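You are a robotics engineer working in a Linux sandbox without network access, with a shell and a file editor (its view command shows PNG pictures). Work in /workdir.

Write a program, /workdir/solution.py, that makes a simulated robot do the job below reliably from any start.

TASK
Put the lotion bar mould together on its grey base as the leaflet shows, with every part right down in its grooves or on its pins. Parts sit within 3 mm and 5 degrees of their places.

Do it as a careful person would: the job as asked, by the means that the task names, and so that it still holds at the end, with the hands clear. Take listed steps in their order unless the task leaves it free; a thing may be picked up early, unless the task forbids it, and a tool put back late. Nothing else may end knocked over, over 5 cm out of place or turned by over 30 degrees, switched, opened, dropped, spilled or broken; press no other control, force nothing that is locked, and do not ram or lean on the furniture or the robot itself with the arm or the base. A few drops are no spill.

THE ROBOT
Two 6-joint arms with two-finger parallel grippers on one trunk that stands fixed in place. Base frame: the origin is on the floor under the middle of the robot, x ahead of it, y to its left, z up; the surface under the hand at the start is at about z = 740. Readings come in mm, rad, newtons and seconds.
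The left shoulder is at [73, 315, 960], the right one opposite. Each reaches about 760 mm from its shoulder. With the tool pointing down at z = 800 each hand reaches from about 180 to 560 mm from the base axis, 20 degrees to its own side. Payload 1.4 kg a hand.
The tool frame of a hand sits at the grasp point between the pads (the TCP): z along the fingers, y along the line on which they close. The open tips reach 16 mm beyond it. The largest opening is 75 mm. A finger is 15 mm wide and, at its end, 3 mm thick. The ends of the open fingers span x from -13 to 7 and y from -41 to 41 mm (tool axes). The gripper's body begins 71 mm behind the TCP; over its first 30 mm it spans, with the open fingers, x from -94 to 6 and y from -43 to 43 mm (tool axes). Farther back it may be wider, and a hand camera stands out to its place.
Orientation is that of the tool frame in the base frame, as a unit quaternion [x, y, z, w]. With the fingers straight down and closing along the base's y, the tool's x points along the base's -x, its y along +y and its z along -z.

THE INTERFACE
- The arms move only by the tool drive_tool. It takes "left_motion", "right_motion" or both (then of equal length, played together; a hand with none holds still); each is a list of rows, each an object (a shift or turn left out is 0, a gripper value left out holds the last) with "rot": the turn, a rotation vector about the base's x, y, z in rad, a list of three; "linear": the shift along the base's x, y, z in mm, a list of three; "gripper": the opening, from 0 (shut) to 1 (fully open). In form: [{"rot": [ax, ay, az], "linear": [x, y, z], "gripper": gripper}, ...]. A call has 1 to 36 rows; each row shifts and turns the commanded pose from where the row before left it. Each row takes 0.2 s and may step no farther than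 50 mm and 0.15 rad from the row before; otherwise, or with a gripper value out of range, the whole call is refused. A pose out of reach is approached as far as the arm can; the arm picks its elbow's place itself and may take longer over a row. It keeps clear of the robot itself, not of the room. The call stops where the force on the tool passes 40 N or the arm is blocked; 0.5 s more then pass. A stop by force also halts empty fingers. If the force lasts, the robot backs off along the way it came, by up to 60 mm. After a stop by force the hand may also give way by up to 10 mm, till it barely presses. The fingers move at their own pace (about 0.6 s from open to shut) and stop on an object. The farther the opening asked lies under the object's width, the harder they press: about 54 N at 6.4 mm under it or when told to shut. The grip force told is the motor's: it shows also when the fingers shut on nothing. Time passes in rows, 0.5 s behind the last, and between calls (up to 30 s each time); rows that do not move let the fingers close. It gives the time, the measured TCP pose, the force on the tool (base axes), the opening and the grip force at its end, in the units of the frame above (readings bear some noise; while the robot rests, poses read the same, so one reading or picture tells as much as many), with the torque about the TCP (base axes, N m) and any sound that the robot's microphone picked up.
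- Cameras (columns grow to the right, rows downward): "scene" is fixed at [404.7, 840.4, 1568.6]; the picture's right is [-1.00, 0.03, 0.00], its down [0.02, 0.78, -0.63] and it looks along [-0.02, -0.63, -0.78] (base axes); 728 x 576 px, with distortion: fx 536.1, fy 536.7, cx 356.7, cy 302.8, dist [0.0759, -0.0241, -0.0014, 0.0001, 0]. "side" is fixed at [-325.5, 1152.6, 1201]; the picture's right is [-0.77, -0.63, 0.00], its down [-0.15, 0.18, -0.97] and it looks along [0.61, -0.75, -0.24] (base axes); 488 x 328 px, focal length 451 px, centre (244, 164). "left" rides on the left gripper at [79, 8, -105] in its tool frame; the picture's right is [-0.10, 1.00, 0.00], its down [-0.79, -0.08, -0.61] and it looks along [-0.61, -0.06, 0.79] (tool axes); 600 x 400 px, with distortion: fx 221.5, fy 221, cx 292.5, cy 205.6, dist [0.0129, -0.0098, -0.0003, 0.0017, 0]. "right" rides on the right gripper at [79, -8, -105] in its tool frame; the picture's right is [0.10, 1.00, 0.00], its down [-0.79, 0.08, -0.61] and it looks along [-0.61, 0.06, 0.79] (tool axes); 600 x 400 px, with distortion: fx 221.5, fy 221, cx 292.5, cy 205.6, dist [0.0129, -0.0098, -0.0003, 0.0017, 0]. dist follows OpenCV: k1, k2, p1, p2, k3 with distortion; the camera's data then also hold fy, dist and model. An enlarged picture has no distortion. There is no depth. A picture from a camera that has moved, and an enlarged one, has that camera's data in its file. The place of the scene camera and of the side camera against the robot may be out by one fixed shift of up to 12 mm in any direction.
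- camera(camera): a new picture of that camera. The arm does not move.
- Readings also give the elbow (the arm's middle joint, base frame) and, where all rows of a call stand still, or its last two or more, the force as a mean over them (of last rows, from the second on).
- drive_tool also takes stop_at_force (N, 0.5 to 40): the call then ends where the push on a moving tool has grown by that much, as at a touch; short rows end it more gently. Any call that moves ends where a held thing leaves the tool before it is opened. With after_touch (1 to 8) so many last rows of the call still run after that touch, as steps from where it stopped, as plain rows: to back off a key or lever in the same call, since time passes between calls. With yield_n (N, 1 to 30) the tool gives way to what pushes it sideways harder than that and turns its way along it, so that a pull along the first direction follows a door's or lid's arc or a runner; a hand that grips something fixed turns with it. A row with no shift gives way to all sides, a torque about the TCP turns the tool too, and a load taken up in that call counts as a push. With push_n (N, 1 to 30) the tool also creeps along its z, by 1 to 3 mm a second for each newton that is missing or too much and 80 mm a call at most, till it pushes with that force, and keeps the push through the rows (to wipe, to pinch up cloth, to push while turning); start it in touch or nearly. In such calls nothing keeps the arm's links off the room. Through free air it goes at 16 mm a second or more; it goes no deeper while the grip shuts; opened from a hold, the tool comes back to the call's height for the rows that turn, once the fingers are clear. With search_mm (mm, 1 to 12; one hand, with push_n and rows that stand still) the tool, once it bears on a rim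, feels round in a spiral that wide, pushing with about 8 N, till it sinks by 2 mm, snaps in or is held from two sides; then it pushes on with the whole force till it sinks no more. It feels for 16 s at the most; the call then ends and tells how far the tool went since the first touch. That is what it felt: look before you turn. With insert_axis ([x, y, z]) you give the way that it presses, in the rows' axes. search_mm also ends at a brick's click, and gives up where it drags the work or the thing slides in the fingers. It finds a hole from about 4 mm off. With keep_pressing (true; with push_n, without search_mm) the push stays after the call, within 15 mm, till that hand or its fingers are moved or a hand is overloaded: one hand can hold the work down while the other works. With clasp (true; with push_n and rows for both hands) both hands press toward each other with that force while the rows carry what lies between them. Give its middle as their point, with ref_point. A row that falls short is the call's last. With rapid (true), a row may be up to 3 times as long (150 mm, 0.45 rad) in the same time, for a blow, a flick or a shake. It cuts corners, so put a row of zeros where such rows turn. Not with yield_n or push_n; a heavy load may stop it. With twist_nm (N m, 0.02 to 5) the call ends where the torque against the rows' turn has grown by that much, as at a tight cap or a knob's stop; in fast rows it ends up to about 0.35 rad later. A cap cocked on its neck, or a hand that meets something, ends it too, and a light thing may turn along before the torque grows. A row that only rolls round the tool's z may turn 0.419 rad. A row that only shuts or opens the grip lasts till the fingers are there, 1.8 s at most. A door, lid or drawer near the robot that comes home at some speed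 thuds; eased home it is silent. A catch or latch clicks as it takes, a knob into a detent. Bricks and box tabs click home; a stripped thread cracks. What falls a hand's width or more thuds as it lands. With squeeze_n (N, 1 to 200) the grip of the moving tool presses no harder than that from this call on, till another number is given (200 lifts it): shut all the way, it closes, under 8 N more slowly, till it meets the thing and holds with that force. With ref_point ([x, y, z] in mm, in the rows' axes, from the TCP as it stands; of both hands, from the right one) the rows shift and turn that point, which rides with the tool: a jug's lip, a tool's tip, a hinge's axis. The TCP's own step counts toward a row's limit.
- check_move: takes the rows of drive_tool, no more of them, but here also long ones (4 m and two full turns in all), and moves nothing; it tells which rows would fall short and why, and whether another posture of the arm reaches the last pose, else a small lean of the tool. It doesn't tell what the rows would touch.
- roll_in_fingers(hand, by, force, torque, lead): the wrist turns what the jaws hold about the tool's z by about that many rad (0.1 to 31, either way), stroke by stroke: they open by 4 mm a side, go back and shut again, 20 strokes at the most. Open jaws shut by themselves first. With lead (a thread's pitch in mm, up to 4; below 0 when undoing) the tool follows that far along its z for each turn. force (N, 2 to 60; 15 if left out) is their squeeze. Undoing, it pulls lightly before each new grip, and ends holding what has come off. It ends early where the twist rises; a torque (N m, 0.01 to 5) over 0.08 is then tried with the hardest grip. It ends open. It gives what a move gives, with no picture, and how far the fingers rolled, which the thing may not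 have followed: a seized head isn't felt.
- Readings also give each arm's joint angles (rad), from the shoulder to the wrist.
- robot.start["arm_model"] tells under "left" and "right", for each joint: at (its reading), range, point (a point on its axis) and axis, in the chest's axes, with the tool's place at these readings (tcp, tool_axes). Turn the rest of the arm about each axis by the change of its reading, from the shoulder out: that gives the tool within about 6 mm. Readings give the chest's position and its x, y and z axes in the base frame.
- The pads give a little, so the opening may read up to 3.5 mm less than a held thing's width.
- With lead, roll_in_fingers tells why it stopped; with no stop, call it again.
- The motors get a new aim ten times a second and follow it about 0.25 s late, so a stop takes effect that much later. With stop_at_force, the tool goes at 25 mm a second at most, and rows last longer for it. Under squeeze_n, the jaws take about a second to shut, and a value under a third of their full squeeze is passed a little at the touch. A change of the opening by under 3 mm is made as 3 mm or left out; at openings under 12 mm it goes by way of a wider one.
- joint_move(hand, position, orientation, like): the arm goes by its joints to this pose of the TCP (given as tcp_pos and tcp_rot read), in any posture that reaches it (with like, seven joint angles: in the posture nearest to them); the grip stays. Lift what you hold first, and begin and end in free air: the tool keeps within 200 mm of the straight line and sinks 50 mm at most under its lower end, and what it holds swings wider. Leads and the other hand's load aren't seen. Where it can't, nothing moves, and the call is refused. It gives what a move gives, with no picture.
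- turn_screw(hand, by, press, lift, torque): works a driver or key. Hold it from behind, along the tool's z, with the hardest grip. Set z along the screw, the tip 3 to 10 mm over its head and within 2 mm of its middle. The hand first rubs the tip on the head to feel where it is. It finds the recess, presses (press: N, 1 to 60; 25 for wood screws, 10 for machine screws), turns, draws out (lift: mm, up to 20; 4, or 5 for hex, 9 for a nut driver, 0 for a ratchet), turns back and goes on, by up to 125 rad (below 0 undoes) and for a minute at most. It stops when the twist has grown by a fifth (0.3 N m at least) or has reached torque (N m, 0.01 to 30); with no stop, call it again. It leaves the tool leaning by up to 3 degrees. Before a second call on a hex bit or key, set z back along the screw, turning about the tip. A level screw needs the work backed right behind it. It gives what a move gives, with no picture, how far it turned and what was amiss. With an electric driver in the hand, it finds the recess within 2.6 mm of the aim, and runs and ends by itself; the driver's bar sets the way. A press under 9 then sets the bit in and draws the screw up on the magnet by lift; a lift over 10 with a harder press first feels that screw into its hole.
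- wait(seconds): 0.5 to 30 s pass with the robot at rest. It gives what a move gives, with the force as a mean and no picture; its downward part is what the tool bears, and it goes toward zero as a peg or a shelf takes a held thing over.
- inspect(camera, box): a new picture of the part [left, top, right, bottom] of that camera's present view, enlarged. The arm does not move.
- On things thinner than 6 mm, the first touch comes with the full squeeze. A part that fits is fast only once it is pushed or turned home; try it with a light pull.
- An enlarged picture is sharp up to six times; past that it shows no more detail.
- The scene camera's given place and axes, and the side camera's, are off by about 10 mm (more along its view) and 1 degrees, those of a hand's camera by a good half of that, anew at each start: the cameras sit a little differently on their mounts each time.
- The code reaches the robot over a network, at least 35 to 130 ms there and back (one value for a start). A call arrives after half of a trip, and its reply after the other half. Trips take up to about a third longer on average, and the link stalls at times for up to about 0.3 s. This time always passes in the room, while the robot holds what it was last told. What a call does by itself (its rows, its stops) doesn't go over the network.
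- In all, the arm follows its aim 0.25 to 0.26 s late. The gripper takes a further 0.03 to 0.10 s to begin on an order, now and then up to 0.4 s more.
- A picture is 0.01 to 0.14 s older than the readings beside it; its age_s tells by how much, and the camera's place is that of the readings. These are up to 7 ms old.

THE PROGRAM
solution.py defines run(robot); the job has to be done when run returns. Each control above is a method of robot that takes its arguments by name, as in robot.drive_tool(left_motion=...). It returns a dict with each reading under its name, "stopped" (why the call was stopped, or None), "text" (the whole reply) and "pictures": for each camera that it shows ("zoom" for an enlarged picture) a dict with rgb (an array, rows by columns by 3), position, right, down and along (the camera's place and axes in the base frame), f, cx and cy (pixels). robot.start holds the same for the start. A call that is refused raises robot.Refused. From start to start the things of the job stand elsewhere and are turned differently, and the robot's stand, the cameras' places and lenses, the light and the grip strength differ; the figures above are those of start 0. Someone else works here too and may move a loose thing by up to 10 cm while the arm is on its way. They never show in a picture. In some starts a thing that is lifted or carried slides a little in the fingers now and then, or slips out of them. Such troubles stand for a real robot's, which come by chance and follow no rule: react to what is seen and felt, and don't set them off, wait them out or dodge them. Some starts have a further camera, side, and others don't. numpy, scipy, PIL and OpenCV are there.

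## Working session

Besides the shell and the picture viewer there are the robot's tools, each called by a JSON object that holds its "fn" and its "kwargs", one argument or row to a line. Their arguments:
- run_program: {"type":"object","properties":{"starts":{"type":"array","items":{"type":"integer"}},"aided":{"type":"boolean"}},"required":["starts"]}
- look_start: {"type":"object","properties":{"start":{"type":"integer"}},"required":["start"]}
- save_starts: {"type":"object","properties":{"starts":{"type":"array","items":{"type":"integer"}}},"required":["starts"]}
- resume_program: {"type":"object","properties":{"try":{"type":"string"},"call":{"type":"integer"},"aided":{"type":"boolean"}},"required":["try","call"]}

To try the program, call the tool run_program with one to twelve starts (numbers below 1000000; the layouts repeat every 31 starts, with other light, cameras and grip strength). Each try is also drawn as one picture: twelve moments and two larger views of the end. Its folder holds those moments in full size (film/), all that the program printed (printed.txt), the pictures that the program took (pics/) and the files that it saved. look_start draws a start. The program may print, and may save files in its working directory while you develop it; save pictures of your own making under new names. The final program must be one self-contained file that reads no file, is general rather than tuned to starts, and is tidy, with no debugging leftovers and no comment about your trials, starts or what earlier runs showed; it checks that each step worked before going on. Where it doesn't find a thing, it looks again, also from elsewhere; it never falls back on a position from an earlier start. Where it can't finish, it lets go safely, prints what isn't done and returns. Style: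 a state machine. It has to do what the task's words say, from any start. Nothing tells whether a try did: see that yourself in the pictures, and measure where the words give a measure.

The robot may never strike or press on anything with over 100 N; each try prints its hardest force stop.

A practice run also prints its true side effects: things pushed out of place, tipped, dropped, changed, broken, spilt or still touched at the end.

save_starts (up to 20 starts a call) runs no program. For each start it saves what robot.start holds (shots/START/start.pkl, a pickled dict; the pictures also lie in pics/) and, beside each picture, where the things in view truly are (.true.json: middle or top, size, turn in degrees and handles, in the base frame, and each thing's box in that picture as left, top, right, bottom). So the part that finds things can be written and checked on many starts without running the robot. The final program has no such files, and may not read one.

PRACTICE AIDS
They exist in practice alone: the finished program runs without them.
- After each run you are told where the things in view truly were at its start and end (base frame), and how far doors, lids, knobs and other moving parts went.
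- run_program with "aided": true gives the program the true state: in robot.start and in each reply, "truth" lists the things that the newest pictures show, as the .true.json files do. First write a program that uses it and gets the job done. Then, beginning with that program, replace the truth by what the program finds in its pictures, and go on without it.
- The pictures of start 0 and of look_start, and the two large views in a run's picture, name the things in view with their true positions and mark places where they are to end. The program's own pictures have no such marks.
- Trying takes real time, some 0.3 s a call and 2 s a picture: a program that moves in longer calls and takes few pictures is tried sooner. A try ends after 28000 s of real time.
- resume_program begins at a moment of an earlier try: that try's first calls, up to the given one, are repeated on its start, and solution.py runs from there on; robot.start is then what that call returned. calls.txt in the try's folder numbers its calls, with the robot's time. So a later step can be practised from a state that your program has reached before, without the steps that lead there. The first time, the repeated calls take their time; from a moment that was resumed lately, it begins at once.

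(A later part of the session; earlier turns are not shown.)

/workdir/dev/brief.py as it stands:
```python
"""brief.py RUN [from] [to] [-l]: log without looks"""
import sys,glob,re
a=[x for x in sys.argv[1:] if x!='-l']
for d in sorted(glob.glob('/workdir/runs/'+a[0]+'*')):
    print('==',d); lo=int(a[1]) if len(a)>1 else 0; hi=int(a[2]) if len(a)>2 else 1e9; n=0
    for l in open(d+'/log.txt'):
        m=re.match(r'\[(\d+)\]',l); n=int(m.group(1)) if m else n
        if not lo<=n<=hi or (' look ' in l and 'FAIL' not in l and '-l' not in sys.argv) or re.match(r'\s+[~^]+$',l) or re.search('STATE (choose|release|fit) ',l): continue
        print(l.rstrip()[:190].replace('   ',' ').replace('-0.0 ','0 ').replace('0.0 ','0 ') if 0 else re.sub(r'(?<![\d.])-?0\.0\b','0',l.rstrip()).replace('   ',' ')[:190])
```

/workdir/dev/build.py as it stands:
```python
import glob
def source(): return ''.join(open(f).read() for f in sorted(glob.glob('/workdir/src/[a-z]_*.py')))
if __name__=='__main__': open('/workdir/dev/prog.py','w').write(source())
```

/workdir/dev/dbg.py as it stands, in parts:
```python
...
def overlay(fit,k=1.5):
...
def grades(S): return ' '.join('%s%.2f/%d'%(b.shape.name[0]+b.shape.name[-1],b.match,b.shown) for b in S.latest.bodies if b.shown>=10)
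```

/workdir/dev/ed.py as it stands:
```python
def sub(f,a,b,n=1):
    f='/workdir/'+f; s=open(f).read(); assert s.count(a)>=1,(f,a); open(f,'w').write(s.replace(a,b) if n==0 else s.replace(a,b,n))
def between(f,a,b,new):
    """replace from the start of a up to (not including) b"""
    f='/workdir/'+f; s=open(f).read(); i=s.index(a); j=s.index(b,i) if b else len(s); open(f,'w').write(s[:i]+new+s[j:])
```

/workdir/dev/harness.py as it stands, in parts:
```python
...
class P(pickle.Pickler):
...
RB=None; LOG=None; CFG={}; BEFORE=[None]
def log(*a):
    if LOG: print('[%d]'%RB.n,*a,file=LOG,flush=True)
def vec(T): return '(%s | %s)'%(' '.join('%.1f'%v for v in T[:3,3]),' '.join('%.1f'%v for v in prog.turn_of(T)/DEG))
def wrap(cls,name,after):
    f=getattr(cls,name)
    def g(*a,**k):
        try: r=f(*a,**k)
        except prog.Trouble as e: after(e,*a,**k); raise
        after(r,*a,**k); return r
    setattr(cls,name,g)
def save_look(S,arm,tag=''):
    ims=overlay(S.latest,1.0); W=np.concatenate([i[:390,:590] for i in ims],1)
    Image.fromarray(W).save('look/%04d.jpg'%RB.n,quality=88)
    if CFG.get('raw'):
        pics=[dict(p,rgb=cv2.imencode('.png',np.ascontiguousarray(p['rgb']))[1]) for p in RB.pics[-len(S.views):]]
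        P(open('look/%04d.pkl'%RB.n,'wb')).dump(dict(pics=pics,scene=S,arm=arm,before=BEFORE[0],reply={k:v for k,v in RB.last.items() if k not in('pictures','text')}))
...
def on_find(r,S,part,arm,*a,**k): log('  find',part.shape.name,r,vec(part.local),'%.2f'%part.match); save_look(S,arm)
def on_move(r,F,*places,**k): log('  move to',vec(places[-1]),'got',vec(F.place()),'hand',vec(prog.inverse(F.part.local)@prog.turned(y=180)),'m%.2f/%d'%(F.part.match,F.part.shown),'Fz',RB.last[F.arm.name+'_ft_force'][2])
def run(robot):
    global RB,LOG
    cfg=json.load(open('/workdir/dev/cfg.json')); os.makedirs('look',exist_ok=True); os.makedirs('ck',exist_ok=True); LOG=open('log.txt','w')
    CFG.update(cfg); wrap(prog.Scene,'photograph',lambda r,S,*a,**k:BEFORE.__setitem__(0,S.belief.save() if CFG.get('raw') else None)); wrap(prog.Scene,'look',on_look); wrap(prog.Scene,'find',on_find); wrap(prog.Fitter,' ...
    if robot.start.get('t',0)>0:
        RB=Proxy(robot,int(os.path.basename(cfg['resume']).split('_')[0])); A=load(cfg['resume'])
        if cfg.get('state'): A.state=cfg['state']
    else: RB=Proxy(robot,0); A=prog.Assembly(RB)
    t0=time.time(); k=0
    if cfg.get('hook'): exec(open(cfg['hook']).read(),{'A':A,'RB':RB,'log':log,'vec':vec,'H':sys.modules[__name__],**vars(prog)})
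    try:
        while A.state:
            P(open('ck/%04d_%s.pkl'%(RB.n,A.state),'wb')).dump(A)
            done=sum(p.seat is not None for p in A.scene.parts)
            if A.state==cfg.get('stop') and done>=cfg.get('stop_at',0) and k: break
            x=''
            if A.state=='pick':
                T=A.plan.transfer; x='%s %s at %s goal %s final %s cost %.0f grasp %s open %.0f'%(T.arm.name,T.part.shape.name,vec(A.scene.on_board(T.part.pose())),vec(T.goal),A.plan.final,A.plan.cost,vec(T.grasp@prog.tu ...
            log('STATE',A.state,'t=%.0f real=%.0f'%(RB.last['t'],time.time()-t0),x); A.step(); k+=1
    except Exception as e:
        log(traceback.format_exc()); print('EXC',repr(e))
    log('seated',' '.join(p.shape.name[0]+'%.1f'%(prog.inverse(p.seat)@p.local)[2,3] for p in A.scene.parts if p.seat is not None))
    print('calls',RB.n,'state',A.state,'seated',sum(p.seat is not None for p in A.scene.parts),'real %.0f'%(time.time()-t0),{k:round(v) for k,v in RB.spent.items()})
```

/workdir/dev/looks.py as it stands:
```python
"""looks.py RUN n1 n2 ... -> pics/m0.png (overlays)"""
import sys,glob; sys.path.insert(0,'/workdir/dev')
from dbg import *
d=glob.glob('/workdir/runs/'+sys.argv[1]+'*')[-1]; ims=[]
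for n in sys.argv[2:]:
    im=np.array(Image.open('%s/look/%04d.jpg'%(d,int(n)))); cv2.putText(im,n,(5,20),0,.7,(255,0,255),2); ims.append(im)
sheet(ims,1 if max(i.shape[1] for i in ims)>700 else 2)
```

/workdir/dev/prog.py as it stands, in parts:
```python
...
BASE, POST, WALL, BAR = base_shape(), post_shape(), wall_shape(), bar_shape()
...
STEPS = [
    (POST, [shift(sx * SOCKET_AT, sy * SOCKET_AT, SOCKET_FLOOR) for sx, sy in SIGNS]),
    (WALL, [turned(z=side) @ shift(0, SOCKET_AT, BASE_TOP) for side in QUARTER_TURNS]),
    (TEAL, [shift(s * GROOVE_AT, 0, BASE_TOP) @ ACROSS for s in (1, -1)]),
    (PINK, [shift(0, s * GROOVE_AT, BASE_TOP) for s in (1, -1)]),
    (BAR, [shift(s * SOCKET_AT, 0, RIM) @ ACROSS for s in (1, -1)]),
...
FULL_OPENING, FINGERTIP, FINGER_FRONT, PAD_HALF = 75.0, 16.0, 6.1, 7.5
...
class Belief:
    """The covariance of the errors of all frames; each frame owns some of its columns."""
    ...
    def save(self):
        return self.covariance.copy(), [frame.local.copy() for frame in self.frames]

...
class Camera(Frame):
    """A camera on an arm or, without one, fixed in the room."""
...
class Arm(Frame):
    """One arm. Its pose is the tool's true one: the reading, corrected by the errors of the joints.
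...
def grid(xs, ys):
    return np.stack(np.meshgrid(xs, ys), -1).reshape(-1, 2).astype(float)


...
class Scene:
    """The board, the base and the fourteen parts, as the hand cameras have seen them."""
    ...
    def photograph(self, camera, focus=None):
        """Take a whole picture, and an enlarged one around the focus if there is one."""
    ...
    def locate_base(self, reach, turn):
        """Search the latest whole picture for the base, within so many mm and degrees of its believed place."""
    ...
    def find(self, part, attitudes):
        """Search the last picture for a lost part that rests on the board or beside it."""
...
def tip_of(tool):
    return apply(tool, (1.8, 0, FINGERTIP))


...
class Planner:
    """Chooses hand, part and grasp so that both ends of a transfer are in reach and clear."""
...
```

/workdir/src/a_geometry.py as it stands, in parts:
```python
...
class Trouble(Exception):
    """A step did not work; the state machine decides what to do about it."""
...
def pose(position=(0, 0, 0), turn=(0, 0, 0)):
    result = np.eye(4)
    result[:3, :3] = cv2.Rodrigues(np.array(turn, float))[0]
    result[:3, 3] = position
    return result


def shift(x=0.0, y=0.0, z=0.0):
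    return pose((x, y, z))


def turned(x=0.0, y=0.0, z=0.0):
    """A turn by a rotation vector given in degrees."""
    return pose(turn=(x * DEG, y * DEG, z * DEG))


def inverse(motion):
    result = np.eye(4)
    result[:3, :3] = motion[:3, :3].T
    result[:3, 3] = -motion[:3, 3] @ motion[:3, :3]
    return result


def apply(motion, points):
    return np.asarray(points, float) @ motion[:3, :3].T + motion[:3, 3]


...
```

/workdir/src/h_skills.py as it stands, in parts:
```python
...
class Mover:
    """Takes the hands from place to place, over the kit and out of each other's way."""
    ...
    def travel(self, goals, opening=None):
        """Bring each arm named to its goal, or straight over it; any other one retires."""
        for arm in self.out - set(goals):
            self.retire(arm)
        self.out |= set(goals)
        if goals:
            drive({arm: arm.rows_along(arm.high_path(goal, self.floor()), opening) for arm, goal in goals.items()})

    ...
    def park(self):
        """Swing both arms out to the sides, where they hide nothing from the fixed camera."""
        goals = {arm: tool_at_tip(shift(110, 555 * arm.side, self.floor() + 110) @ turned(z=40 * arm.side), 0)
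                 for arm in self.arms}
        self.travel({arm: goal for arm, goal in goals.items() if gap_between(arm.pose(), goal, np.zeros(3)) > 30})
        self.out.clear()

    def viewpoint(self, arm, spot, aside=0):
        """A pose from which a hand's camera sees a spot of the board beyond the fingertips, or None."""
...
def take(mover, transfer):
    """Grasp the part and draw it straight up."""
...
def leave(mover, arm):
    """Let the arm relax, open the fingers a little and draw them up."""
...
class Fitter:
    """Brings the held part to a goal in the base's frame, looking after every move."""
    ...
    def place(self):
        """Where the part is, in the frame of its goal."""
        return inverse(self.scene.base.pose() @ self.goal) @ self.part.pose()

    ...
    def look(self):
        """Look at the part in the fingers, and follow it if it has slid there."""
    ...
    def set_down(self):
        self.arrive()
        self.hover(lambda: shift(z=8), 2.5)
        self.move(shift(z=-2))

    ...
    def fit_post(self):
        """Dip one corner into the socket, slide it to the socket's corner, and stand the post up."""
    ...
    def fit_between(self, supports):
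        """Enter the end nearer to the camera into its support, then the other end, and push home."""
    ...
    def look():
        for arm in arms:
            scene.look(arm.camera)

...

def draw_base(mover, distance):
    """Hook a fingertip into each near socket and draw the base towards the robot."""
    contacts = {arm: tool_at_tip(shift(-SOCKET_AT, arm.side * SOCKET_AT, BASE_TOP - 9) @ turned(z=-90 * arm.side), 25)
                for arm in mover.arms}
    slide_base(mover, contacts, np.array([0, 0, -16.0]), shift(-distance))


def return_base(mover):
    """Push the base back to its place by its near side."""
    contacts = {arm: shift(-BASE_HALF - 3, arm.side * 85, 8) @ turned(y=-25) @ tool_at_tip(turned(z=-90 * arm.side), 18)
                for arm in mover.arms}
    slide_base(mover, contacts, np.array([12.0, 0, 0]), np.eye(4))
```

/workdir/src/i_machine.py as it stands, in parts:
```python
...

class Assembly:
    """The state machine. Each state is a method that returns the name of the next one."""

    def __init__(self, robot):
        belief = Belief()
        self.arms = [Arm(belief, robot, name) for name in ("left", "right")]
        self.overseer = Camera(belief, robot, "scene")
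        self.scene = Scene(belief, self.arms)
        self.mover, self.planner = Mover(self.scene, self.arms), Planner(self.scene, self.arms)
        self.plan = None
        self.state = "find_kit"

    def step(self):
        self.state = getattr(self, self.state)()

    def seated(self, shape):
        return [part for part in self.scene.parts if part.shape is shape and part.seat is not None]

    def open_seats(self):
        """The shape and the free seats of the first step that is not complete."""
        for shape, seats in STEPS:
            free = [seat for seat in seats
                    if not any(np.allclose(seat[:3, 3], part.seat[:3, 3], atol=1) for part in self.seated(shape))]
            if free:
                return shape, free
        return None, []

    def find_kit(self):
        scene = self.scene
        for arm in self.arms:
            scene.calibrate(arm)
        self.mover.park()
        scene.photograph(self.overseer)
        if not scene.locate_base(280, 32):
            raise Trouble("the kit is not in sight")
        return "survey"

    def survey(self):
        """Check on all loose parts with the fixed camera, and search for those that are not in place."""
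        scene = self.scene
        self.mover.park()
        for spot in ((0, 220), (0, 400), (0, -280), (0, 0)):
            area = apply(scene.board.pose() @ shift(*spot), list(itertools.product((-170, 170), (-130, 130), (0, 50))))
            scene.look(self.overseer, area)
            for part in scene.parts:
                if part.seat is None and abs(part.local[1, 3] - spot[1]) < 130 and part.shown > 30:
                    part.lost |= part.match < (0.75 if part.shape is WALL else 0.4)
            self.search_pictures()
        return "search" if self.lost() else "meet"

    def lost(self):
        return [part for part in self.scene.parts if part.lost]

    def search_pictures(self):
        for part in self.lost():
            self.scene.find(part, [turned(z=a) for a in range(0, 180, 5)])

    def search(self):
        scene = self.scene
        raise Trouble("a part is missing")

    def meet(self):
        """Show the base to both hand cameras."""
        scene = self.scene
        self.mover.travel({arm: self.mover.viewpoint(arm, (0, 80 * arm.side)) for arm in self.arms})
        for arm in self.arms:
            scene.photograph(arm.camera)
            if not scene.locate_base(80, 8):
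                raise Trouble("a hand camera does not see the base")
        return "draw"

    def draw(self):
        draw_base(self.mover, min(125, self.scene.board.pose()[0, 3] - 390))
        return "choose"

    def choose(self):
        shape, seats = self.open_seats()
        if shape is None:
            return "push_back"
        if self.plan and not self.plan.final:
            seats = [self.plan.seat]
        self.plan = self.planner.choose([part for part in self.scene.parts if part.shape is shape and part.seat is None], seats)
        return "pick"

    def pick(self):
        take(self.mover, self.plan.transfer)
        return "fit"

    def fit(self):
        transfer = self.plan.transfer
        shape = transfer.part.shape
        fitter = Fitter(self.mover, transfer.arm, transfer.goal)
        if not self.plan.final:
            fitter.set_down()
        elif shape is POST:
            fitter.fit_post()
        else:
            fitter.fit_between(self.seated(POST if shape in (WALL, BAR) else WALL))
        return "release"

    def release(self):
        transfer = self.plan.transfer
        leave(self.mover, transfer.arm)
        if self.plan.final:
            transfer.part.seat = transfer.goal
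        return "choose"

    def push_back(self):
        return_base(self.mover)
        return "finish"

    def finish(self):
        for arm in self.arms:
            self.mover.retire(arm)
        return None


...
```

```bash
cd /workdir; python3 - <<'E'
import sys; sys.path.insert(0,'dev')
from ed import *
m='src/i_machine.py'
between(m,'class Assembly:',None,'''class Assembly:
    """The state machine. Each state is a method that returns the name of the next one."""

    SETBACKS_PER_PART = 6
    SURVEY_SPOTS = ((0, 220), (0, 420), (0, -280), (-60, 0))

    def __init__(self, robot):
        belief = Belief()
        self.arms = [Arm(belief, robot, name) for name in ("left", "right")]
        self.overseer = Camera(belief, robot, "scene")
        self.scene = Scene(belief, self.arms)
        self.mover, self.planner = Mover(self.scene, self.arms), Planner(self.scene, self.arms)
        self.plan, self.setbacks = None, 0
        self.kit_found = self.hands_know_kit = False
        self.state = "calibrate"

    def step(self):
        try:
            self.state = getattr(self, self.state)()
        except Trouble as trouble:
            print(f"Trouble in state {self.state}: {trouble}")
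            self.setbacks += 1
            self.state = "recover" if self.setbacks <= self.SETBACKS_PER_PART else "give_up"

    def seated(self, shape):
        return [part for part in self.scene.parts if part.shape is shape and part.seat is not None]

    def lost(self):
        return [part for part in self.scene.parts if part.lost]

    def open_seats(self):
        """The shape and the free seats of the first step that is not complete."""
        for shape, seats in STEPS:
            free = [seat for seat in seats
                    if not any(np.allclose(seat[:3, 3], part.seat[:3, 3], atol=1) for part in self.seated(shape))]
            if free:
                return shape, free
        return None, []

    def workplace(self):
        """Where on the board both hands reach all of the base."""
        return shift(-np.clip(self.scene.board.pose()[0, 3] - 390, 0, 125))

    def search_pictures(self):
        for part in self.lost():
            self.scene.find(part, [turned(z=a) for a in range(0, 180, 5)])

    def calibrate(self):
        for arm in self.arms:
            self.scene.calibrate(arm)
        return "find_kit"

    def find_kit(self):
        """Look for the base with the fixed camera, and failing that with the hands' cameras."""
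        scene = self.scene
        self.mover.park()
        for camera in [self.overseer] + [arm.camera for arm in self.arms]:
            if camera.parent:
                self.mover.travel({camera.parent: self.mover.viewpoint(camera.parent, (0, 0))})
            scene.photograph(camera)
            if scene.locate_base(280, 32):
                self.kit_found = True
                return "survey"
        raise Trouble("the kit is not in sight")

    def survey(self):
        """Check on all loose parts with the fixed camera, and search for those that are not in place."""
        scene = self.scene
        self.mover.park()
        for spot in self.SURVEY_SPOTS:
            area = apply(scene.board.pose() @ shift(*spot), list(itertools.product((-170, 170), (-130, 130), (0, 50))))
            scene.look(self.overseer, area)
            for part in scene.parts:
                if part.seat is None and abs(part.local[1, 3] - spot[1]) < 130 and part.shown > 30:
                    part.lost |= part.match < (0.75 if part.shape is WALL else 0.25)
            self.search_pictures()
        return "choose" if self.hands_know_kit else "meet"

    def meet(self):
        """Show the base to both hand cameras, which tells the errors of the arms."""
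        scene = self.scene
        self.mover.travel({arm: self.mover.viewpoint(arm, (0, 80 * arm.side)) for arm in self.arms})
        for arm in self.arms:
            scene.photograph(arm.camera)
            if not scene.locate_base(80, 8):
                raise Trouble(f"the {arm.name} hand's camera does not see the base")
        self.hands_know_kit = True
        return "choose"

    def search(self):
        """Look for lost parts from nearby, starting where one was last known."""
        scene = self.scene
        last = self.lost()[0].local[:2, 3]
        spots = sorted(grid((-110, 60), range(-400, 501, 150)), key=lambda spot: np.linalg.norm(spot - last))
        for spot, aside in itertools.product([last] + spots, (-40, 40)):
            arms = sorted(self.arms, key=lambda arm: -arm.side * apply(scene.board.pose(), (*spot, 0))[1])
            tool = self.mover.viewpoint(arms[0], spot, aside)
            if tool is not None:
                self.mover.travel({arms[0]: tool}, FULL_OPENING)
                scene.look(arms[0].camera)
                self.search_pictures()
            if not self.lost():
                return "choose"
        raise Trouble(f"a {self.lost()[0].shape.name} is missing")

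    def choose(self):
        shape, seats = self.open_seats()
        if self.lost():
            return "search"
        if shape is None:
            return "push_back"
        if self.scene.base.local[0, 3] > self.workplace()[0, 3] + 20:
            return "draw"
        if self.plan and not self.plan.final:
            seats = [self.plan.seat]
        self.plan = self.planner.choose([part for part in self.scene.parts if part.shape is shape and part.seat is None], seats)
        return "pick"

    def draw(self):
        before = self.scene.base.local[0, 3]
        draw_base(self.mover, self.workplace())
        if self.scene.base.local[0, 3] > before - 10:
            raise Trouble("the base does not come along")
        return "choose"

    def pick(self):
        take(self.mover, self.plan.transfer)
        return "fit"

    def fit(self):
        transfer = self.plan.transfer
        shape = transfer.part.shape
        fitter = Fitter(self.mover, transfer.arm, transfer.goal)
        if not self.plan.final:
            fitter.set_down()
        elif shape is POST:
            fitter.fit_post()
        else:
            fitter.fit_between(self.seated(POST if shape in (WALL, BAR) else WALL))
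        return "release"

    def release(self):
        transfer = self.plan.transfer
        leave(self.mover, transfer.arm)
        if self.plan.final:
            transfer.part.seat = transfer.goal
            self.setbacks = 0
        return "choose"

    def push_back(self):
        return_base(self.mover)
        return "finish"

    def recover(self):
        scene = self.scene
        for arm in self.arms:
            if arm.held:
                return None
        self.plan = None
        return "survey" if self.kit_found else "find_kit"

    def give_up(self):
        return None

    def finish(self):
        self.mover.park()
        return None


def run(robot):
    assembly = Assembly(robot)
    while assembly.state:
        assembly.step()
''')
h='src/h_skills.py'
sub(h,'def draw_base(mover, distance):','def draw_base(mover, goal):'); sub(h,'np.array([0, 0, -16.0]), shift(-distance))','np.array([0, 0, -16.0]), goal)')
H='dev/harness.py'
between(H,'def save_look','def on_move','''def save_look(S,tag=''):
    ims=overlay(S.latest,1.0); W=np.concatenate([i[:576,:728] if S.camera.parent is None else i[:390,:590] for i in ims],1)
    Image.fromarray(W).save('look/%04d.jpg'%RB.n,quality=88)
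    if CFG.get('raw') or S.camera.parent is None:
        pics=[dict(p,rgb=cv2.imencode('.png',np.ascontiguousarray(p['rgb']))[1]) for p in RB.pics[-len(S.views):]]
        if not os.path.exists('look/%04d.pkl'%RB.n): P(open('look/%04d.pkl'%RB.n,'wb')).dump(dict(pics=pics,scene=S,arm=S.camera.parent,before=BEFORE[0],reply={k:v for k,v in RB.last.items() if k not in('pictures','text')}))
def on_look(r,S,cam,*a,**k):
    arm=cam.parent
    log('  look',cam.name[0],'FAIL' if isinstance(r,Exception) else '',grades(S),*(['tip',prog.tip_of(prog.inverse(S.base.pose())@arm.pose()).round(1),'w%.1f'%arm.width] if arm else []),*([vec(S.base.local),RB.last[arm.name+'_ft_force']] if arm and arm.opening==0 and not arm.held else [])); save_look(S)
def on_find(r,S,part,*a,**k): log('  find',part.shape.name,r,vec(part.local),'%.2f/%d'%(part.match,part.shown)); save_look(S)
def on_locate(r,S,*a,**k): log('  locate',S.camera.name,r,grades(S) if S.latest else ''); S.latest and save_look(S)
''')
sub(H,"S.belief.save() if CFG.get('raw') else None","S.belief.save()")
sub(H,"wrap(prog.Fitter,'move',on_move)","wrap(prog.Fitter,'move',on_move); wrap(prog.Scene,'locate_base',on_locate); prog.print=lambda *a:(log('PRINT',*a),print(*a))")
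sub('dev/dbg.py',"[:396]","[:396 if s.view.size[0]<700 else 576]")
E
python3 dev/build.py
```

```text
(no output)
```

{"fn": "run_program", "kwargs": {
  "starts": [2,3,5,6,9,14,17,23],
  "aided": true
}}

```text
start 2: the program ran to its end; ended at 677 s after 742 calls; force stops 0; side effects: none; picture: runs/021_start2/film.png
truly, at the start (base frame, mm): corner post middle [524.0, 372.0, 782.0], turned -90.0 degrees; corner post middle [524.0, 324.0, 782.0], turned -90.0 degrees; corner post middle [580.0, 372.0, 782.0], turned -90.0 degrees; corner post middle [580.0, 324.0, 782.0], turned -90.0 degrees; mould wall middle [552.0, 274.0, 770.0], turned 0.0 degrees; mould wall middle [533.0, 458.0, 761.0], turned -174.0 degrees; mould wall middle [552.0, 176.0, 770.0], turned 0.0 degrees; mould wall middle [532.0, 131.0, 770.0], turned -11.0 degrees; teal divider middle [552.0, -167.0, 770.0], turned 0.0 degrees; teal divider middle [552.0, -263.0, 770.0], turned 0.0 degrees; pink divider middle [552.0, -215.0, 770.0], turned 0.0 degrees; pink divider middle [552.0, -311.0, 770.0], turned 0.0 degrees; lock bar middle [552.0, -361.0, 762.0], turned 0.0 degrees; lock bar middle [552.0, -411.0, 762.0], turned 0.0 degrees
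truly, at the end (base frame, mm): corner post middle [606.0, 64.0, 790.0], turned -91.0 degrees; corner post middle [603.0, -110.0, 790.0], turned -91.0 degrees; corner post middle [432.0, 67.0, 790.0], turned -91.0 degrees; corner post middle [429.0, -107.0, 790.0], turned 179.0 degrees; mould wall middle [520.0, 65.0, 790.0], turned -1.0 degrees; mould wall middle [604.0, -23.0, 790.0], turned 89.0 degrees; mould wall middle [517.0, -109.0, 790.0], turned -1.0 degrees; mould wall middle [431.0, -20.0, 790.0], turned -91.0 degrees; teal divider middle [491.0, -21.0, 790.0], turned 89.0 degrees; teal divider middle [545.0, -22.0, 790.0], turned 89.0 degrees; pink divider middle [517.0, -49.0, 790.0], turned -1.0 degrees; pink divider middle [518.0, 6.0, 790.0], turned -1.0 degrees; lock bar middle [604.0, -23.0, 816.0], turned 89.0 degrees; lock bar middle [430.0, -20.0, 816.0], turned 89.0 degrees
Trouble in state push_back: the pictures do not match the kit
Trouble in state survey: the pictures do not match the kit
Trouble in state survey: the pictures do not match the kit
Trouble in state survey: the pictures do not match the kit
Trouble in state survey: the pictures do not match the kit
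Trouble in state survey: the pictures do not match the kit
Trouble in state survey: the pictures do not match the kit
calls 742 state None seated 14 real 1038 {'inspect': 250, 'drive_tool': 697}

start 3: the program ran to its end; ended at 414 s after 408 calls; force stops 0; side effects: none; picture: runs/021_start3/film.png
truly, at the start (base frame, mm): corner post middle [524.0, 472.0, 782.0], turned -90.0 degrees; corner post middle [524.0, 424.0, 782.0], turned -90.0 degrees; corner post middle [580.0, 472.0, 782.0], turned -90.0 degrees; corner post middle [580.0, 424.0, 782.0], turned -90.0 degrees; mould wall middle [552.0, 374.0, 770.0], turned 0.0 degrees; mould wall middle [487.0, 571.0, 761.0], turned 144.0 degrees; mould wall middle [552.0, 276.0, 770.0], turned 0.0 degrees; mould wall middle [491.0, 213.0, 770.0], turned 177.0 degrees; teal divider middle [552.0, -67.0, 770.0], turned 0.0 degrees; teal divider middle [552.0, -163.0, 770.0], turned 0.0 degrees; pink divider middle [552.0, -115.0, 770.0], turned 0.0 degrees; pink divider middle [552.0, -211.0, 770.0], turned 0.0 degrees; lock bar middle [552.0, -261.0, 762.0], turned 0.0 degrees; lock bar middle [552.0, -311.0, 762.0], turned 0.0 degrees
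truly, at the end (base frame, mm): corner post middle [342.0, -5.0, 790.0], turned -91.0 degrees; corner post middle [517.0, -10.0, 790.0], turned -91.0 degrees; corner post middle [521.0, 164.0, 790.0], turned -91.0 degrees; corner post middle [347.0, 169.0, 790.0], turned -91.0 degrees; mould wall middle [435.0, 167.0, 790.0], turned -2.0 degrees; mould wall middle [345.0, 83.0, 790.0], turned 88.0 degrees; mould wall middle [429.0, -7.0, 790.0], turned -1.0 degrees; mould wall middle [519.0, 77.0, 790.0], turned 89.0 degrees; teal divider middle [528.0, -45.0, 758.0], turned 0.0 degrees; teal divider middle [552.0, -163.0, 770.0], turned 0.0 degrees; pink divider middle [552.0, -115.0, 770.0], turned 0.0 degrees; pink divider middle [552.0, -211.0, 770.0], turned 0.0 degrees; lock bar middle [552.0, -261.0, 762.0], turned 0.0 degrees; lock bar middle [552.0, -311.0, 762.0], turned 0.0 degrees; mould base middle [432.0, 80.0, 759.0], turned -91.0 degrees; mould kit board middle [537.0, 80.0, 750.0], turned -90.0 degrees
Trouble in state fit: the move was stopped: stopped in row 9 (right hand): the held thing left the tool; the commanded pose is now the measured one
calls 408 state None seated 8 real 616 {'inspect': 169, 'drive_tool': 390}

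start 5: the program ran to its end; ended at 724 s after 721 calls; force stops 0; side effects: none; picture: runs/021_start5/film.png
truly, at the start (base frame, mm): corner post middle [524.0, 322.0, 782.0], turned -90.0 degrees; corner post middle [524.0, 274.0, 782.0], turned -90.0 degrees; corner post middle [580.0, 322.0, 782.0], turned -90.0 degrees; corner post middle [580.0, 274.0, 782.0], turned -90.0 degrees; mould wall middle [552.0, 224.0, 770.0], turned 0.0 degrees; mould wall middle [604.0, 180.0, 770.0], turned 172.0 degrees; mould wall middle [552.0, 126.0, 770.0], turned 0.0 degrees; mould wall middle [437.0, 77.0, 770.0], turned -178.0 degrees; teal divider middle [552.0, -217.0, 770.0], turned 0.0 degrees; teal divider middle [552.0, -313.0, 770.0], turned 0.0 degrees; pink divider middle [552.0, -265.0, 770.0], turned 0.0 degrees; pink divider middle [552.0, -361.0, 770.0], turned 0.0 degrees; lock bar middle [552.0, -411.0, 762.0], turned 0.0 degrees; lock bar middle [552.0, -461.0, 762.0], turned 0.0 degrees
truly, at the end (base frame, mm): corner post middle [344.0, -156.0, 790.0], turned 180.0 degrees; corner post middle [519.0, -157.0, 790.0], turned -90.0 degrees; corner post middle [345.0, 19.0, 790.0], turned -90.0 degrees; corner post middle [519.0, 18.0, 790.0], turned -90.0 degrees; mould wall middle [431.0, 18.0, 790.0], turned 0.0 degrees; mould wall middle [344.0, -70.0, 790.0], turned 90.0 degrees; mould wall middle [431.0, -157.0, 790.0], turned -180.0 degrees; mould wall middle [519.0, -69.0, 790.0], turned -90.0 degrees; teal divider middle [405.0, -70.0, 790.0], turned 90.0 degrees; teal divider middle [459.0, -70.0, 790.0], turned 90.0 degrees; pink divider middle [432.0, -42.0, 790.0], turned 0.0 degrees; pink divider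 middle [432.0, -97.0, 790.0], turned 0.0 degrees; lock bar middle [519.0, -69.0, 816.0], turned 90.0 degrees; lock bar middle [509.0, -261.0, 765.0], turned 10.0 degrees; mould base middle [432.0, -69.0, 759.0], turned -90.0 degrees; mould kit board middle [537.0, -70.0, 750.0], turned -90.0 degrees
Trouble in state fit: the move was stopped: stopped in row 16 (right hand): the held thing left the tool; the commanded pose is now the measured one
calls 721 state None seated 13 real 1020 {'inspect': 256, 'drive_tool': 685}

start 6: the program ran to its end; ended at 78 s after 77 calls; force stops 0; side effects: mould post1 is still touched; picture: runs/021_start6/film.png
truly, at the start (base frame, mm): corner post middle [474.0, 422.0, 782.0], turned -90.0 degrees; corner post middle [474.0, 374.0, 782.0], turned -90.0 degrees; corner post middle [530.0, 422.0, 782.0], turned -90.0 degrees; corner post middle [530.0, 374.0, 782.0], turned -90.0 degrees; mould wall middle [502.0, 324.0, 770.0], turned 0.0 degrees; mould wall middle [540.0, 523.0, 761.0], turned 174.0 degrees; mould wall middle [502.0, 226.0, 770.0], turned 0.0 degrees; mould wall middle [534.0, 172.0, 770.0], turned 167.0 degrees; teal divider middle [502.0, -117.0, 770.0], turned 0.0 degrees; teal divider middle [502.0, -213.0, 770.0], turned 0.0 degrees; pink divider middle [502.0, -165.0, 770.0], turned 0.0 degrees; pink divider middle [502.0, -261.0, 770.0], turned 0.0 degrees; lock bar middle [502.0, -311.0, 762.0], turned 0.0 degrees; lock bar middle [502.0, -361.0, 762.0], turned 0.0 degrees
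truly, at the end (base frame, mm): corner post middle [474.0, 422.0, 782.0], turned -90.0 degrees; corner post middle [481.0, -54.0, 877.0], turned -89.0 degrees; corner post middle [530.0, 422.0, 782.0], turned -90.0 degrees; corner post middle [530.0, 374.0, 782.0], turned -90.0 degrees; mould wall middle [502.0, 324.0, 770.0], turned 0.0 degrees; mould wall middle [540.0, 523.0, 761.0], turned 174.0 degrees; mould wall middle [502.0, 226.0, 770.0], turned 0.0 degrees; mould wall middle [534.0, 172.0, 770.0], turned 167.0 degrees; teal divider middle [502.0, -117.0, 770.0], turned 0.0 degrees; teal divider middle [502.0, -213.0, 770.0], turned 0.0 degrees; pink divider middle [502.0, -165.0, 770.0], turned 0.0 degrees; pink divider middle [502.0, -261.0, 770.0], turned 0.0 degrees; lock bar middle [502.0, -311.0, 762.0], turned 0.0 degrees; lock bar middle [502.0, -361.0, 762.0], turned 0.0 degrees; mould kit board middle [487.0, 30.0, 750.0], turned -90.0 degrees; mould base middle [393.0, 28.0, 759.0], turned -90.0 degrees
Trouble in state fit: the corner post is no longer in the fingers as it was
calls 77 state None seated 0 real 124 {'inspect': 36, 'drive_tool': 68}

start 9: the program ran to its end; ended at 874 s after 858 calls; force stops 0; side effects: mould board is still touched; mould base is still touched; picture: runs/021_start9/film.png
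truly, at the start (base frame, mm): corner post middle [524.0, 372.0, 782.0], turned -90.0 degrees; corner post middle [524.0, 324.0, 782.0], turned -90.0 degrees; corner post middle [580.0, 372.0, 782.0], turned -90.0 degrees; corner post middle [580.0, 324.0, 782.0], turned -90.0 degrees; mould wall middle [552.0, 274.0, 770.0], turned 0.0 degrees; mould wall middle [540.0, 478.0, 761.0], turned 2.0 degrees; mould wall middle [552.0, 176.0, 770.0], turned 0.0 degrees; mould wall middle [552.0, 127.0, 770.0], turned 0.0 degrees; teal divider middle [552.0, -167.0, 770.0], turned 0.0 degrees; teal divider middle [552.0, -263.0, 770.0], turned 0.0 degrees; pink divider middle [552.0, -215.0, 770.0], turned 0.0 degrees; pink divider middle [552.0, -311.0, 770.0], turned 0.0 degrees; lock bar middle [552.0, -361.0, 762.0], turned 0.0 degrees; lock bar middle [552.0, -411.0, 762.0], turned 0.0 degrees
truly, at the end (base frame, mm): corner post middle [619.0, 68.0, 790.0], turned -89.0 degrees; corner post middle [620.0, -106.0, 790.0], turned -89.0 degrees; corner post middle [444.0, 66.0, 790.0], turned -89.0 degrees; corner post middle [446.0, -108.0, 790.0], turned -179.0 degrees; mould wall middle [531.0, 67.0, 790.0], turned 1.0 degrees; mould wall middle [445.0, -21.0, 790.0], turned -89.0 degrees; mould wall middle [533.0, -107.0, 790.0], turned 0.0 degrees; mould wall middle [620.0, -19.0, 790.0], turned -89.0 degrees; teal divider middle [506.0, -21.0, 790.0], turned 91.0 degrees; teal divider middle [560.0, -20.0, 790.0], turned 91.0 degrees; pink divider middle [533.0, -47.0, 790.0], turned 1.0 degrees; pink divider middle [532.0, 7.0, 790.0], turned 1.0 degrees; lock bar middle [619.0, -19.0, 816.0], turned 91.0 degrees; lock bar middle [445.0, -21.0, 816.0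], turned 91.0 degrees; mould base middle [533.0, -20.0, 759.0], turned -89.0 degrees; mould kit board middle [538.0, -20.0, 750.0], turned -90.0 degrees
Trouble in state push_back: the pictures do not match the kit
Trouble in state push_back: the pictures do not match the kit
Trouble in state push_back: the pictures do not match the kit
Trouble in state push_back: the pictures do not match the kit
Trouble in state push_back: the pictures do not match the kit
Trouble in state push_back: the pictures do not match the kit
Trouble in state push_back: the pictures do not match the kit
calls 858 state None seated 14 real 1296 {'inspect': 361, 'drive_tool': 846}

start 14: the program ran to its end; ended at 778 s after 801 calls; force stops 1, the hardest at 40 N; side effects: none; picture: runs/021_start14/film.png
truly, at the start (base frame, mm): corner post middle [424.0, 522.0, 782.0], turned -90.0 degrees; corner post middle [424.0, 474.0, 782.0], turned -90.0 degrees; corner post middle [480.0, 522.0, 782.0], turned -90.0 degrees; corner post middle [480.0, 474.0, 782.0], turned -90.0 degrees; mould wall middle [452.0, 424.0, 770.0], turned 0.0 degrees; mould wall middle [559.0, 522.0, 770.0], turned -117.0 degrees; mould wall middle [452.0, 326.0, 770.0], turned 0.0 degrees; mould wall middle [452.0, 277.0, 770.0], turned 0.0 degrees; teal divider middle [452.0, -17.0, 770.0], turned 0.0 degrees; teal divider middle [452.0, -113.0, 770.0], turned 0.0 degrees; pink divider middle [452.0, -65.0, 770.0], turned 0.0 degrees; pink divider middle [452.0, -161.0, 770.0], turned 0.0 degrees; lock bar middle [452.0, -211.0, 762.0], turned 0.0 degrees; lock bar middle [452.0, -261.0, 762.0], turned 0.0 degrees
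truly, at the end (base frame, mm): corner post middle [367.0, 40.0, 790.0], turned -94.0 degrees; corner post middle [541.0, 26.0, 790.0], turned -95.0 degrees; corner post middle [555.0, 200.0, 790.0], turned -94.0 degrees; corner post middle [381.0, 213.0, 790.0], turned -94.0 degrees; mould wall middle [375.0, 127.0, 790.0], turned -95.0 degrees; mould wall middle [454.0, 33.0, 790.0], turned 176.0 degrees; mould wall middle [468.0, 207.0, 790.0], turned -5.0 degrees; mould wall middle [548.0, 113.0, 790.0], turned -94.0 degrees; teal divider middle [488.0, 118.0, 790.0], turned -95.0 degrees; teal divider middle [434.0, 123.0, 790.0], turned 85.0 degrees; pink divider middle [464.0, 147.0, 790.0], turned -5.0 degrees; pink divider middle [459.0, 93.0, 790.0], turned -5.0 degrees; lock bar middle [375.0, 127.0, 816.0], turned 85.0 degrees; lock bar middle [548.0, 113.0, 816.0], turned 85.0 degrees
Trouble in state push_back: the move was stopped: stopped in row 6 (left hand): the force on the tool passed its limit at 40 N (the readings are from after the stop); the commanded pose is now the measured one
Trouble in state push_back: the pictures do not match the kit
Trouble in state survey: the pictures do not match the kit
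Trouble in state survey: the pictures do not match the kit
Trouble in state survey: the pictures do not match the kit
Trouble in state survey: the pictures do not match the kit
Trouble in state survey: the pictures do not match the kit
calls 801 state None seated 14 real 1209 {'inspect': 305, 'drive_tool': 818}

start 17: the program ran to its end; ended at 920 s after 873 calls; force stops 0; side effects: mould board is still touched; mould base is still touched; picture: runs/021_start17/film.png
truly, at the start (base frame, mm): corner post middle [474.0, 422.0, 782.0], turned -90.0 degrees; corner post middle [474.0, 374.0, 782.0], turned -90.0 degrees; corner post middle [530.0, 422.0, 782.0], turned -90.0 degrees; corner post middle [530.0, 374.0, 782.0], turned -90.0 degrees; mould wall middle [502.0, 324.0, 770.0], turned 0.0 degrees; mould wall middle [393.0, 455.0, 770.0], turned 74.0 degrees; mould wall middle [502.0, 226.0, 770.0], turned 0.0 degrees; mould wall middle [502.0, 177.0, 770.0], turned 0.0 degrees; teal divider middle [502.0, -117.0, 770.0], turned 0.0 degrees; teal divider middle [502.0, -213.0, 770.0], turned 0.0 degrees; pink divider middle [502.0, -165.0, 770.0], turned 0.0 degrees; pink divider middle [502.0, -261.0, 770.0], turned 0.0 degrees; lock bar middle [502.0, -311.0, 762.0], turned 0.0 degrees; lock bar middle [502.0, -361.0, 762.0], turned 0.0 degrees
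truly, at the end (base frame, mm): corner post middle [568.0, 118.0, 790.0], turned -90.0 degrees; corner post middle [569.0, -57.0, 790.0], turned -90.0 degrees; corner post middle [394.0, 117.0, 790.0], turned -90.0 degrees; corner post middle [395.0, -58.0, 790.0], turned -90.0 degrees; mould wall middle [394.0, 30.0, 790.0], turned -90.0 degrees; mould wall middle [481.0, 118.0, 790.0], turned 0.0 degrees; mould wall middle [482.0, -57.0, 790.0], turned 0.0 degrees; mould wall middle [569.0, 30.0, 790.0], turned -90.0 degrees; teal divider middle [509.0, 30.0, 790.0], turned 90.0 degrees; teal divider middle [455.0, 30.0, 790.0], turned 90.0 degrees; pink divider middle [481.0, 57.0, 790.0], turned 0.0 degrees; pink divider middle [482.0, 3.0, 790.0], turned 0.0 degrees; lock bar middle [568.0, 31.0, 816.0], turned 91.0 degrees; lock bar middle [394.0, 30.0, 816.0], turned 90.0 degrees; mould base middle [481.0, 30.0, 759.0], turned -90.0 degrees; mould kit board middle [488.0, 30.0, 750.0], turned -90.0 degrees
Trouble in state push_back: the pictures do not match the kit
Trouble in state push_back: the pictures do not match the kit
Trouble in state push_back: the pictures do not match the kit
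Trouble in state push_back: the pictures do not match the kit
Trouble in state push_back: the pictures do not match the kit
Trouble in state push_back: the pictures do not match the kit
Trouble in state push_back: the pictures do not match the kit
calls 873 state None seated 14 real 1413 {'inspect': 343, 'drive_tool': 955}

start 23: the program ran to its end; ended at 824 s after 873 calls; force stops 0; side effects: mould board is still touched; mould base is still touched; picture: runs/021_start23/film.png
truly, at the start (base frame, mm): corner post middle [524.0, 372.0, 782.0], turned -90.0 degrees; corner post middle [524.0, 324.0, 782.0], turned -90.0 degrees; corner post middle [580.0, 372.0, 782.0], turned -90.0 degrees; corner post middle [580.0, 324.0, 782.0], turned -90.0 degrees; mould wall middle [552.0, 274.0, 770.0], turned 0.0 degrees; mould wall middle [436.0, 238.0, 770.0], turned 94.0 degrees; mould wall middle [552.0, 176.0, 770.0], turned 0.0 degrees; mould wall middle [552.0, 127.0, 770.0], turned 0.0 degrees; teal divider middle [552.0, -167.0, 770.0], turned 0.0 degrees; teal divider middle [552.0, -263.0, 770.0], turned 0.0 degrees; pink divider middle [552.0, -215.0, 770.0], turned 0.0 degrees; pink divider middle [552.0, -311.0, 770.0], turned 0.0 degrees; lock bar middle [552.0, -361.0, 762.0], turned 0.0 degrees; lock bar middle [552.0, -411.0, 762.0], turned 0.0 degrees
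truly, at the end (base frame, mm): corner post middle [613.0, 70.0, 790.0], turned -89.0 degrees; corner post middle [617.0, -104.0, 790.0], turned -89.0 degrees; corner post middle [439.0, 65.0, 790.0], turned -89.0 degrees; corner post middle [443.0, -109.0, 790.0], turned -178.0 degrees; mould wall middle [441.0, -21.0, 790.0], turned -89.0 degrees; mould wall middle [526.0, 68.0, 790.0], turned -178.0 degrees; mould wall middle [530.0, -106.0, 790.0], turned 2.0 degrees; mould wall middle [615.0, -16.0, 790.0], turned -89.0 degrees; teal divider middle [501.0, -20.0, 790.0], turned 91.0 degrees; teal divider middle [555.0, -19.0, 790.0], turned 91.0 degrees; pink divider middle [528.0, -46.0, 790.0], turned 2.0 degrees; pink divider middle [527.0, 8.0, 790.0], turned 2.0 degrees; lock bar middle [614.0, -17.0, 816.0], turned 91.0 degrees; lock bar middle [441.0, -22.0, 816.0], turned 91.0 degrees; mould base middle [528.0, -19.0, 759.0], turned -89.0 degrees; mould kit board middle [538.0, -20.0, 750.0], turned -90.0 degrees
Trouble in state push_back: the pictures do not match the kit
Trouble in state push_back: the pictures do not match the kit
Trouble in state push_back: the pictures do not match the kit
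Trouble in state push_back: the pictures do not match the kit
Trouble in state push_back: the pictures do not match the kit
Trouble in state push_back: the pictures do not match the kit
Trouble in state push_back: the pictures do not match the kit
calls 873 state None seated 14 real 1231 {'inspect': 290, 'drive_tool': 848}
```

```bash
cd /workdir; python3 dev/brief.py 021_start3 392 410 -l | cut -c1-200;  python3 dev/brief.py 021_start5 703 730 -l| cut -c1-200; python3 dev/brief.py 021_start6 56 80 -l| cut -c1-200; tail -4 runs/021_start3/calls.txt | cut -c1-300; ls runs/021_start3 runs/021_start3/film
```

```text
== /workdir/runs/021_start3
[393] look l  bd0.18/22 ct0.76/235 ct0.72/10 wl0.76/127 wl0.94/195 wl0.95/151 wl0.86/313 pr0.83/10 tr0.97/41 pr0.94/37 lr0.99/11 lr0.97/10 tip [-83.1  13.8  74.6] w23.5
[393] STATE pick t=391 real=593 right teal divider at (-0.1 -147.3 0.1 | -0.1 0 0) goal (27.0 0 20.0 | 0 0 90.0) final True cost 7 grasp (-46.2 0 39.9 | 0 -29.0 0) open 18
[397] look r  be0.81/242 bd0.62/590 ct0.80/101 wl0.83/233 wl0.97/304 wl0.61/24 tr0.95/174 pr0.79/233 tr0.93/263 pr0.81/152 lr0.94/87 lr0.77/104 tip [  83.  -141.  97.7] w18.0
[400] look r  be0.77/306 bd0.72/421 ct0.78/112 wl0.95/163 wl0.92/370 tr0.97/160 pr0.82/246 tr0.88/219 pr0.83/59 lr0.82/35 lr0.98/86 tip [  82.4 -143.9 50.9] w18.0
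[403] look r  be0.76/319 bd0.67/397 ct0.79/113 wl0.87/119 wl0.69/251 tr0.83/149 pr0.80/211 tr0.83/158 pr0.81/19 lr0.98/53 tip [  83.3 -145.5 24.6] w18.0
[406] look r  be0.75/321 bd0.67/360 ct0.76/113 wl0.94/113 wl0.70/256 tr0.94/64 pr0.83/253 tr0.90/180 pr0.70/18 lr0.98/52 tip [  83.  -145.2 23.8] w3.1
[408] STOPPED stopped in row 9 (right hand): the held thing left the tool; the commanded pose is now the measured one
[408] PRINT Trouble in state fit: the move was stopped: stopped in row 9 (right hand): the held thing left the tool; the commanded pose is now the measured one
[408] STATE recover t=414 real=616
[408] seated c0 c0 c0 c0 w0.1 w0 w0.1 w0.1
== /workdir/runs/021_start5
[704] look r  be1.00/97 bd0.89/175 ct0.81/45 wl0.88/114 wl0.96/217 wl0.92/33 wl0.74/102 tr0.45/159 pr0.55/61 tr0.78/193 pr0.96/198 lr0.87/230 tip [87.9 -9.6 84.7] w25.9
[704] STATE pick t=704 real=1002 right lock bar at (-0.4 -391.2 8.1 | -0.5 0 0.1) goal (-87.0 0 62.0 | 0 0 90.0) final True cost 4 grasp (-18.9 0 18.8 | 0 -24.0 0) open 32
[707] look r  bd0.68/953 lr0.96/201 tip [ 105.9 -384.  99.5] w31.8
[710] look r  bd0.69/856 lr0.93/361 tip [ 107.8 -389.9 29.8] w31.8
[713] look r  bd0.69/852 lr0.93/287 tip [ 106.8 -391.6 28.2] w31.8
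[716] look r  bd0.64/788 lr0.89/254 tip [ 107.1 -392.3 11.5] w31.8
[719] look r  bd0.65/813 lr0.82/190 tip [ 107.4 -392.6 11.3] w16.8
[721] STOPPED stopped in row 16 (right hand): the held thing left the tool; the commanded pose is now the measured one
[721] PRINT Trouble in state fit: the move was stopped: stopped in row 16 (right hand): the held thing left the tool; the commanded pose is now the measured one
[721] STATE recover t=724 real=1020
[721] seated c0 c0 c0 c0 w0 w0 w0 w0.1 t0 p0.1 t0 p0.1 l0.5
== /workdir/runs/021_start6
[56] look l  be0.78/183 bd0.76/62 tr0.96/27 tip [-92.2  87.6  14.4] w0 (-108.7 -1.5 0.6 | 0 0 0.6) [0.5, 1.2, 4.5]
[57] look r  be0.90/189 bd0.50/74 wl0.72/14 tr0.74/46 tip [-93.1 -81.5  18.9] w0 (-108.8 -1.5 0.6 | 0 0 0.5) [3.4, -0.3, 5.4]
[59] look l  be0.84/196 bd0.85/66 tr0.99/29 pr0.79/14 tip [-91.9  88. 29.5] w0 (-108.8 -1.2 0.5 | -0.1 0 0.4) [-1.0, 0.1, -1.3]
[60] look r  be0.91/196 bd0.43/75 wl0.69/16 tr0.82/50 tip [-93.1 -82.3  33.6] w0 (-108.7 -1.4 0.4 | 0 0 0.4) [-0.3, 0.3, -1.7]
[60] STATE pick t=52 real=105 left corner post at (-28.1 344.0 0 | 0.1 0 0) goal (87.0 -87.0 8.0 | 0 0 0) final True cost 19 grasp (-8.2 0 47.9 | 0 -29.0 0) open 30
[64] look l  be0.70/73 bd0.66/382 ct0.85/268 ct0.96/162 ct0.80/330 ct0.88/137 wl0.87/72 wl0.72/152 wl0.79/127 wl0.78/424 tip [ 79.  342.1  97.5] w29.9
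[67] look l  be0.85/35 bd0.64/345 ct0.85/225 ct0.93/160 ct0.83/365 ct0.81/159 wl0.95/69 wl0.74/167 wl0.81/134 wl0.78/411 tip [ 82.5 344.2  77. ] w29.9
[70] look l  bd0.51/320 ct0.83/207 ct0.85/117 ct0.81/392 ct0.87/65 wl0.87/51 wl0.80/135 wl0.85/150 wl0.77/304 tip [ 82.3 344.3  32.8] w29.9
[73] look l  bd0.57/301 ct0.81/153 ct0.70/57 ct0.79/392 ct0.74/115 wl0.69/52 wl0.81/134 wl0.82/148 wl0.75/347 tip [ 81.7 344.3  31.6] w15.3
[77] look l  be0.60/164 bd0.74/339 ct0.23/208 wl0.71/116 wl0.93/41 wl0.74/14 tr0.93/167 pr0.86/128 tr0.88/76 pr0.78/31 lr0.93/52 lr0.80/78 tip [ 85.7 -83.  126.6] w15.3
[77] PRINT Trouble in state fit: the corner post is no longer in the fingers as it was
[77] STATE recover t=77 real=124
[77] seated
405 409.0 s inspect
406 409.1 s inspect
407 411.1 s drive_tool
408 413.7 s drive_tool
runs/021_start3:
calls.txt
ck
film
film.png
log.txt
look
pics
printed.txt
solution.py

runs/021_start3/film:
00_0s.png
01_25s.png
02_47s.png
03_68s.png
04_103s.png
05_130s.png
06_164s.png
07_196s.png
08_253s.png
09_299s.png
10_371s.png
11_414s.png
```

View /workdir/runs/021_start3/film.png

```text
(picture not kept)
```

```bash
cd /workdir; python3 dev/brief.py 021_start9 700 790 -l | grep -A14 "STATE push_back" | head -18| cut -c1-220; python3 dev/looks.py 021_start6 73 77
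```

```text
[706] STATE push_back t=703 real=1061
[708] look l  be0.75/91 bd0.74/140 wl0.78/10 wl0.66/28 wl0.81/91 tr0.38/12 pr0.46/13 lr0.93/81 lr0.89/40 tip [-121.4 83.7  115.1] w0 (-120.2 -1.4 0.3 | 0 -0.1 0.1) [2.1, -0.7, 0.9]
[709] look r  be0.48/103 bd0.65/94 wl0.59/10 wl0.81/101 wl0.77/11 wl0.69/32 tr0.36/13 pr0.62/13 tr0.49/12 lr0.89/75 lr0.92/38 tip [-118.2  -83.5  114.7] w0 (-120.1 -1.4 0.3 | 0 -0.1 0.1) [1.
[711] look l  be0.56/114 bd0.38/34 ct0.91/16 ct0.57/41 wl1.00/18 wl0.85/11 wl0.82/127 tr0.55/10 lr0.77/42 lr0.83/35 tip [-119.5 86.1 18.3] w0 (-120.1 -1.2 0.2 | 0 -0.1 0.1) [-0.3, 0.6, 2.3]
[712] look r  be0.49/115 bd0.40/42 ct1.00/21 ct0.69/65 wl0.94/20 wl0.91/132 wl0.97/10 tr0.59/11 lr0.77/33 lr0.89/38 tip [-117. -85.  19.1] w0 (-120.1 -1.1 0.2 | 0 -0.1 0.1) [-1.6, -1.0, 0.8]
[714] look l  be0.65/116 bd0.52/33 ct0.95/19 ct0.56/51 wl0.99/18 wl0.87/11 wl0.83/126 lr0.67/32 lr0.94/22 tip [-117.3 84.7  8.5] w0 (-120.1 -1.0 0.2 | 0 -0.1 0.1) [-3.0, 1.2, 4.3]
[715] look r  be0.46/117 bd0.55/56 ct1.00/18 ct0.73/83 wl0.99/18 wl0.91/133 wl0.77/19 tr0.63/10 lr0.90/24 lr0.83/19 tip [-118.1  -87.3  6.5] w0 (-120.1 -0.9 0.2 | 0 -0.1 0.1) [-0.5, -0.9, 0.
[717] look l  be0.71/105 bd0.41/37 ct0.96/24 ct0.74/23 wl0.99/19 wl0.95/138 lr0.85/39 lr0.85/21 tip [-105.9 87.1  6.5] w0 (-120.1 -0.9 0.2 | 0 -0.1 0.1) [-1.6, 0.6, -3.0]
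[718] look r  be0.46/113 bd0.60/53 ct0.97/41 ct0.58/58 wl0.99/19 wl0.91/139 lr0.83/28 lr0.90/20 tip [-104.9  -84.7  8.6] w0 (-120.0 -0.8 0.2 | 0 -0.1 0.1) [-0.2, 1.1, 0]
[720] locate left False be0.89/107 bd0.38/37 ct0.90/37 ct0.81/20 wl0.99/18 wl0.73/130 pr0.60/11 lr0.92/30 lr0.99/15
[720] look l FAIL be0.89/107 bd0.38/37 ct0.90/37 ct0.81/20 wl0.99/18 wl0.73/130 pr0.60/11 lr0.92/30 lr0.99/15 tip [-106.4 89.9  0. ] w0 (-97.1 -1.3 0.5 | 0 -0.1 0.1) [-4.5, 0.5, 0.5]
[720] PRINT Trouble in state push_back: the pictures do not match the kit
[720] STATE recover t=718 real=1080
[720] STATE survey t=718 real=1080
[723] look s  be0.62/72 bd0.92/604 wl0.97/22 wl1.00/45 wl0.96/205 tr0.73/56 pr0.61/119 tr0.55/66 pr0.61/155 lr0.95/146 lr0.97/98
--
[729] STATE push_back t=726 real=1094
[731] look l  be0.41/90 bd0.70/81 wl0.70/10 wl0.69/28 wl0.83/89 pr0.53/13 lr0.89/79 lr0.86/38 tip [-121.  89. 114.4] w0 (-99.9 -0.7 0.5 | 0 0.1 0.3) [-0.3, 1.3, 1.3]
```

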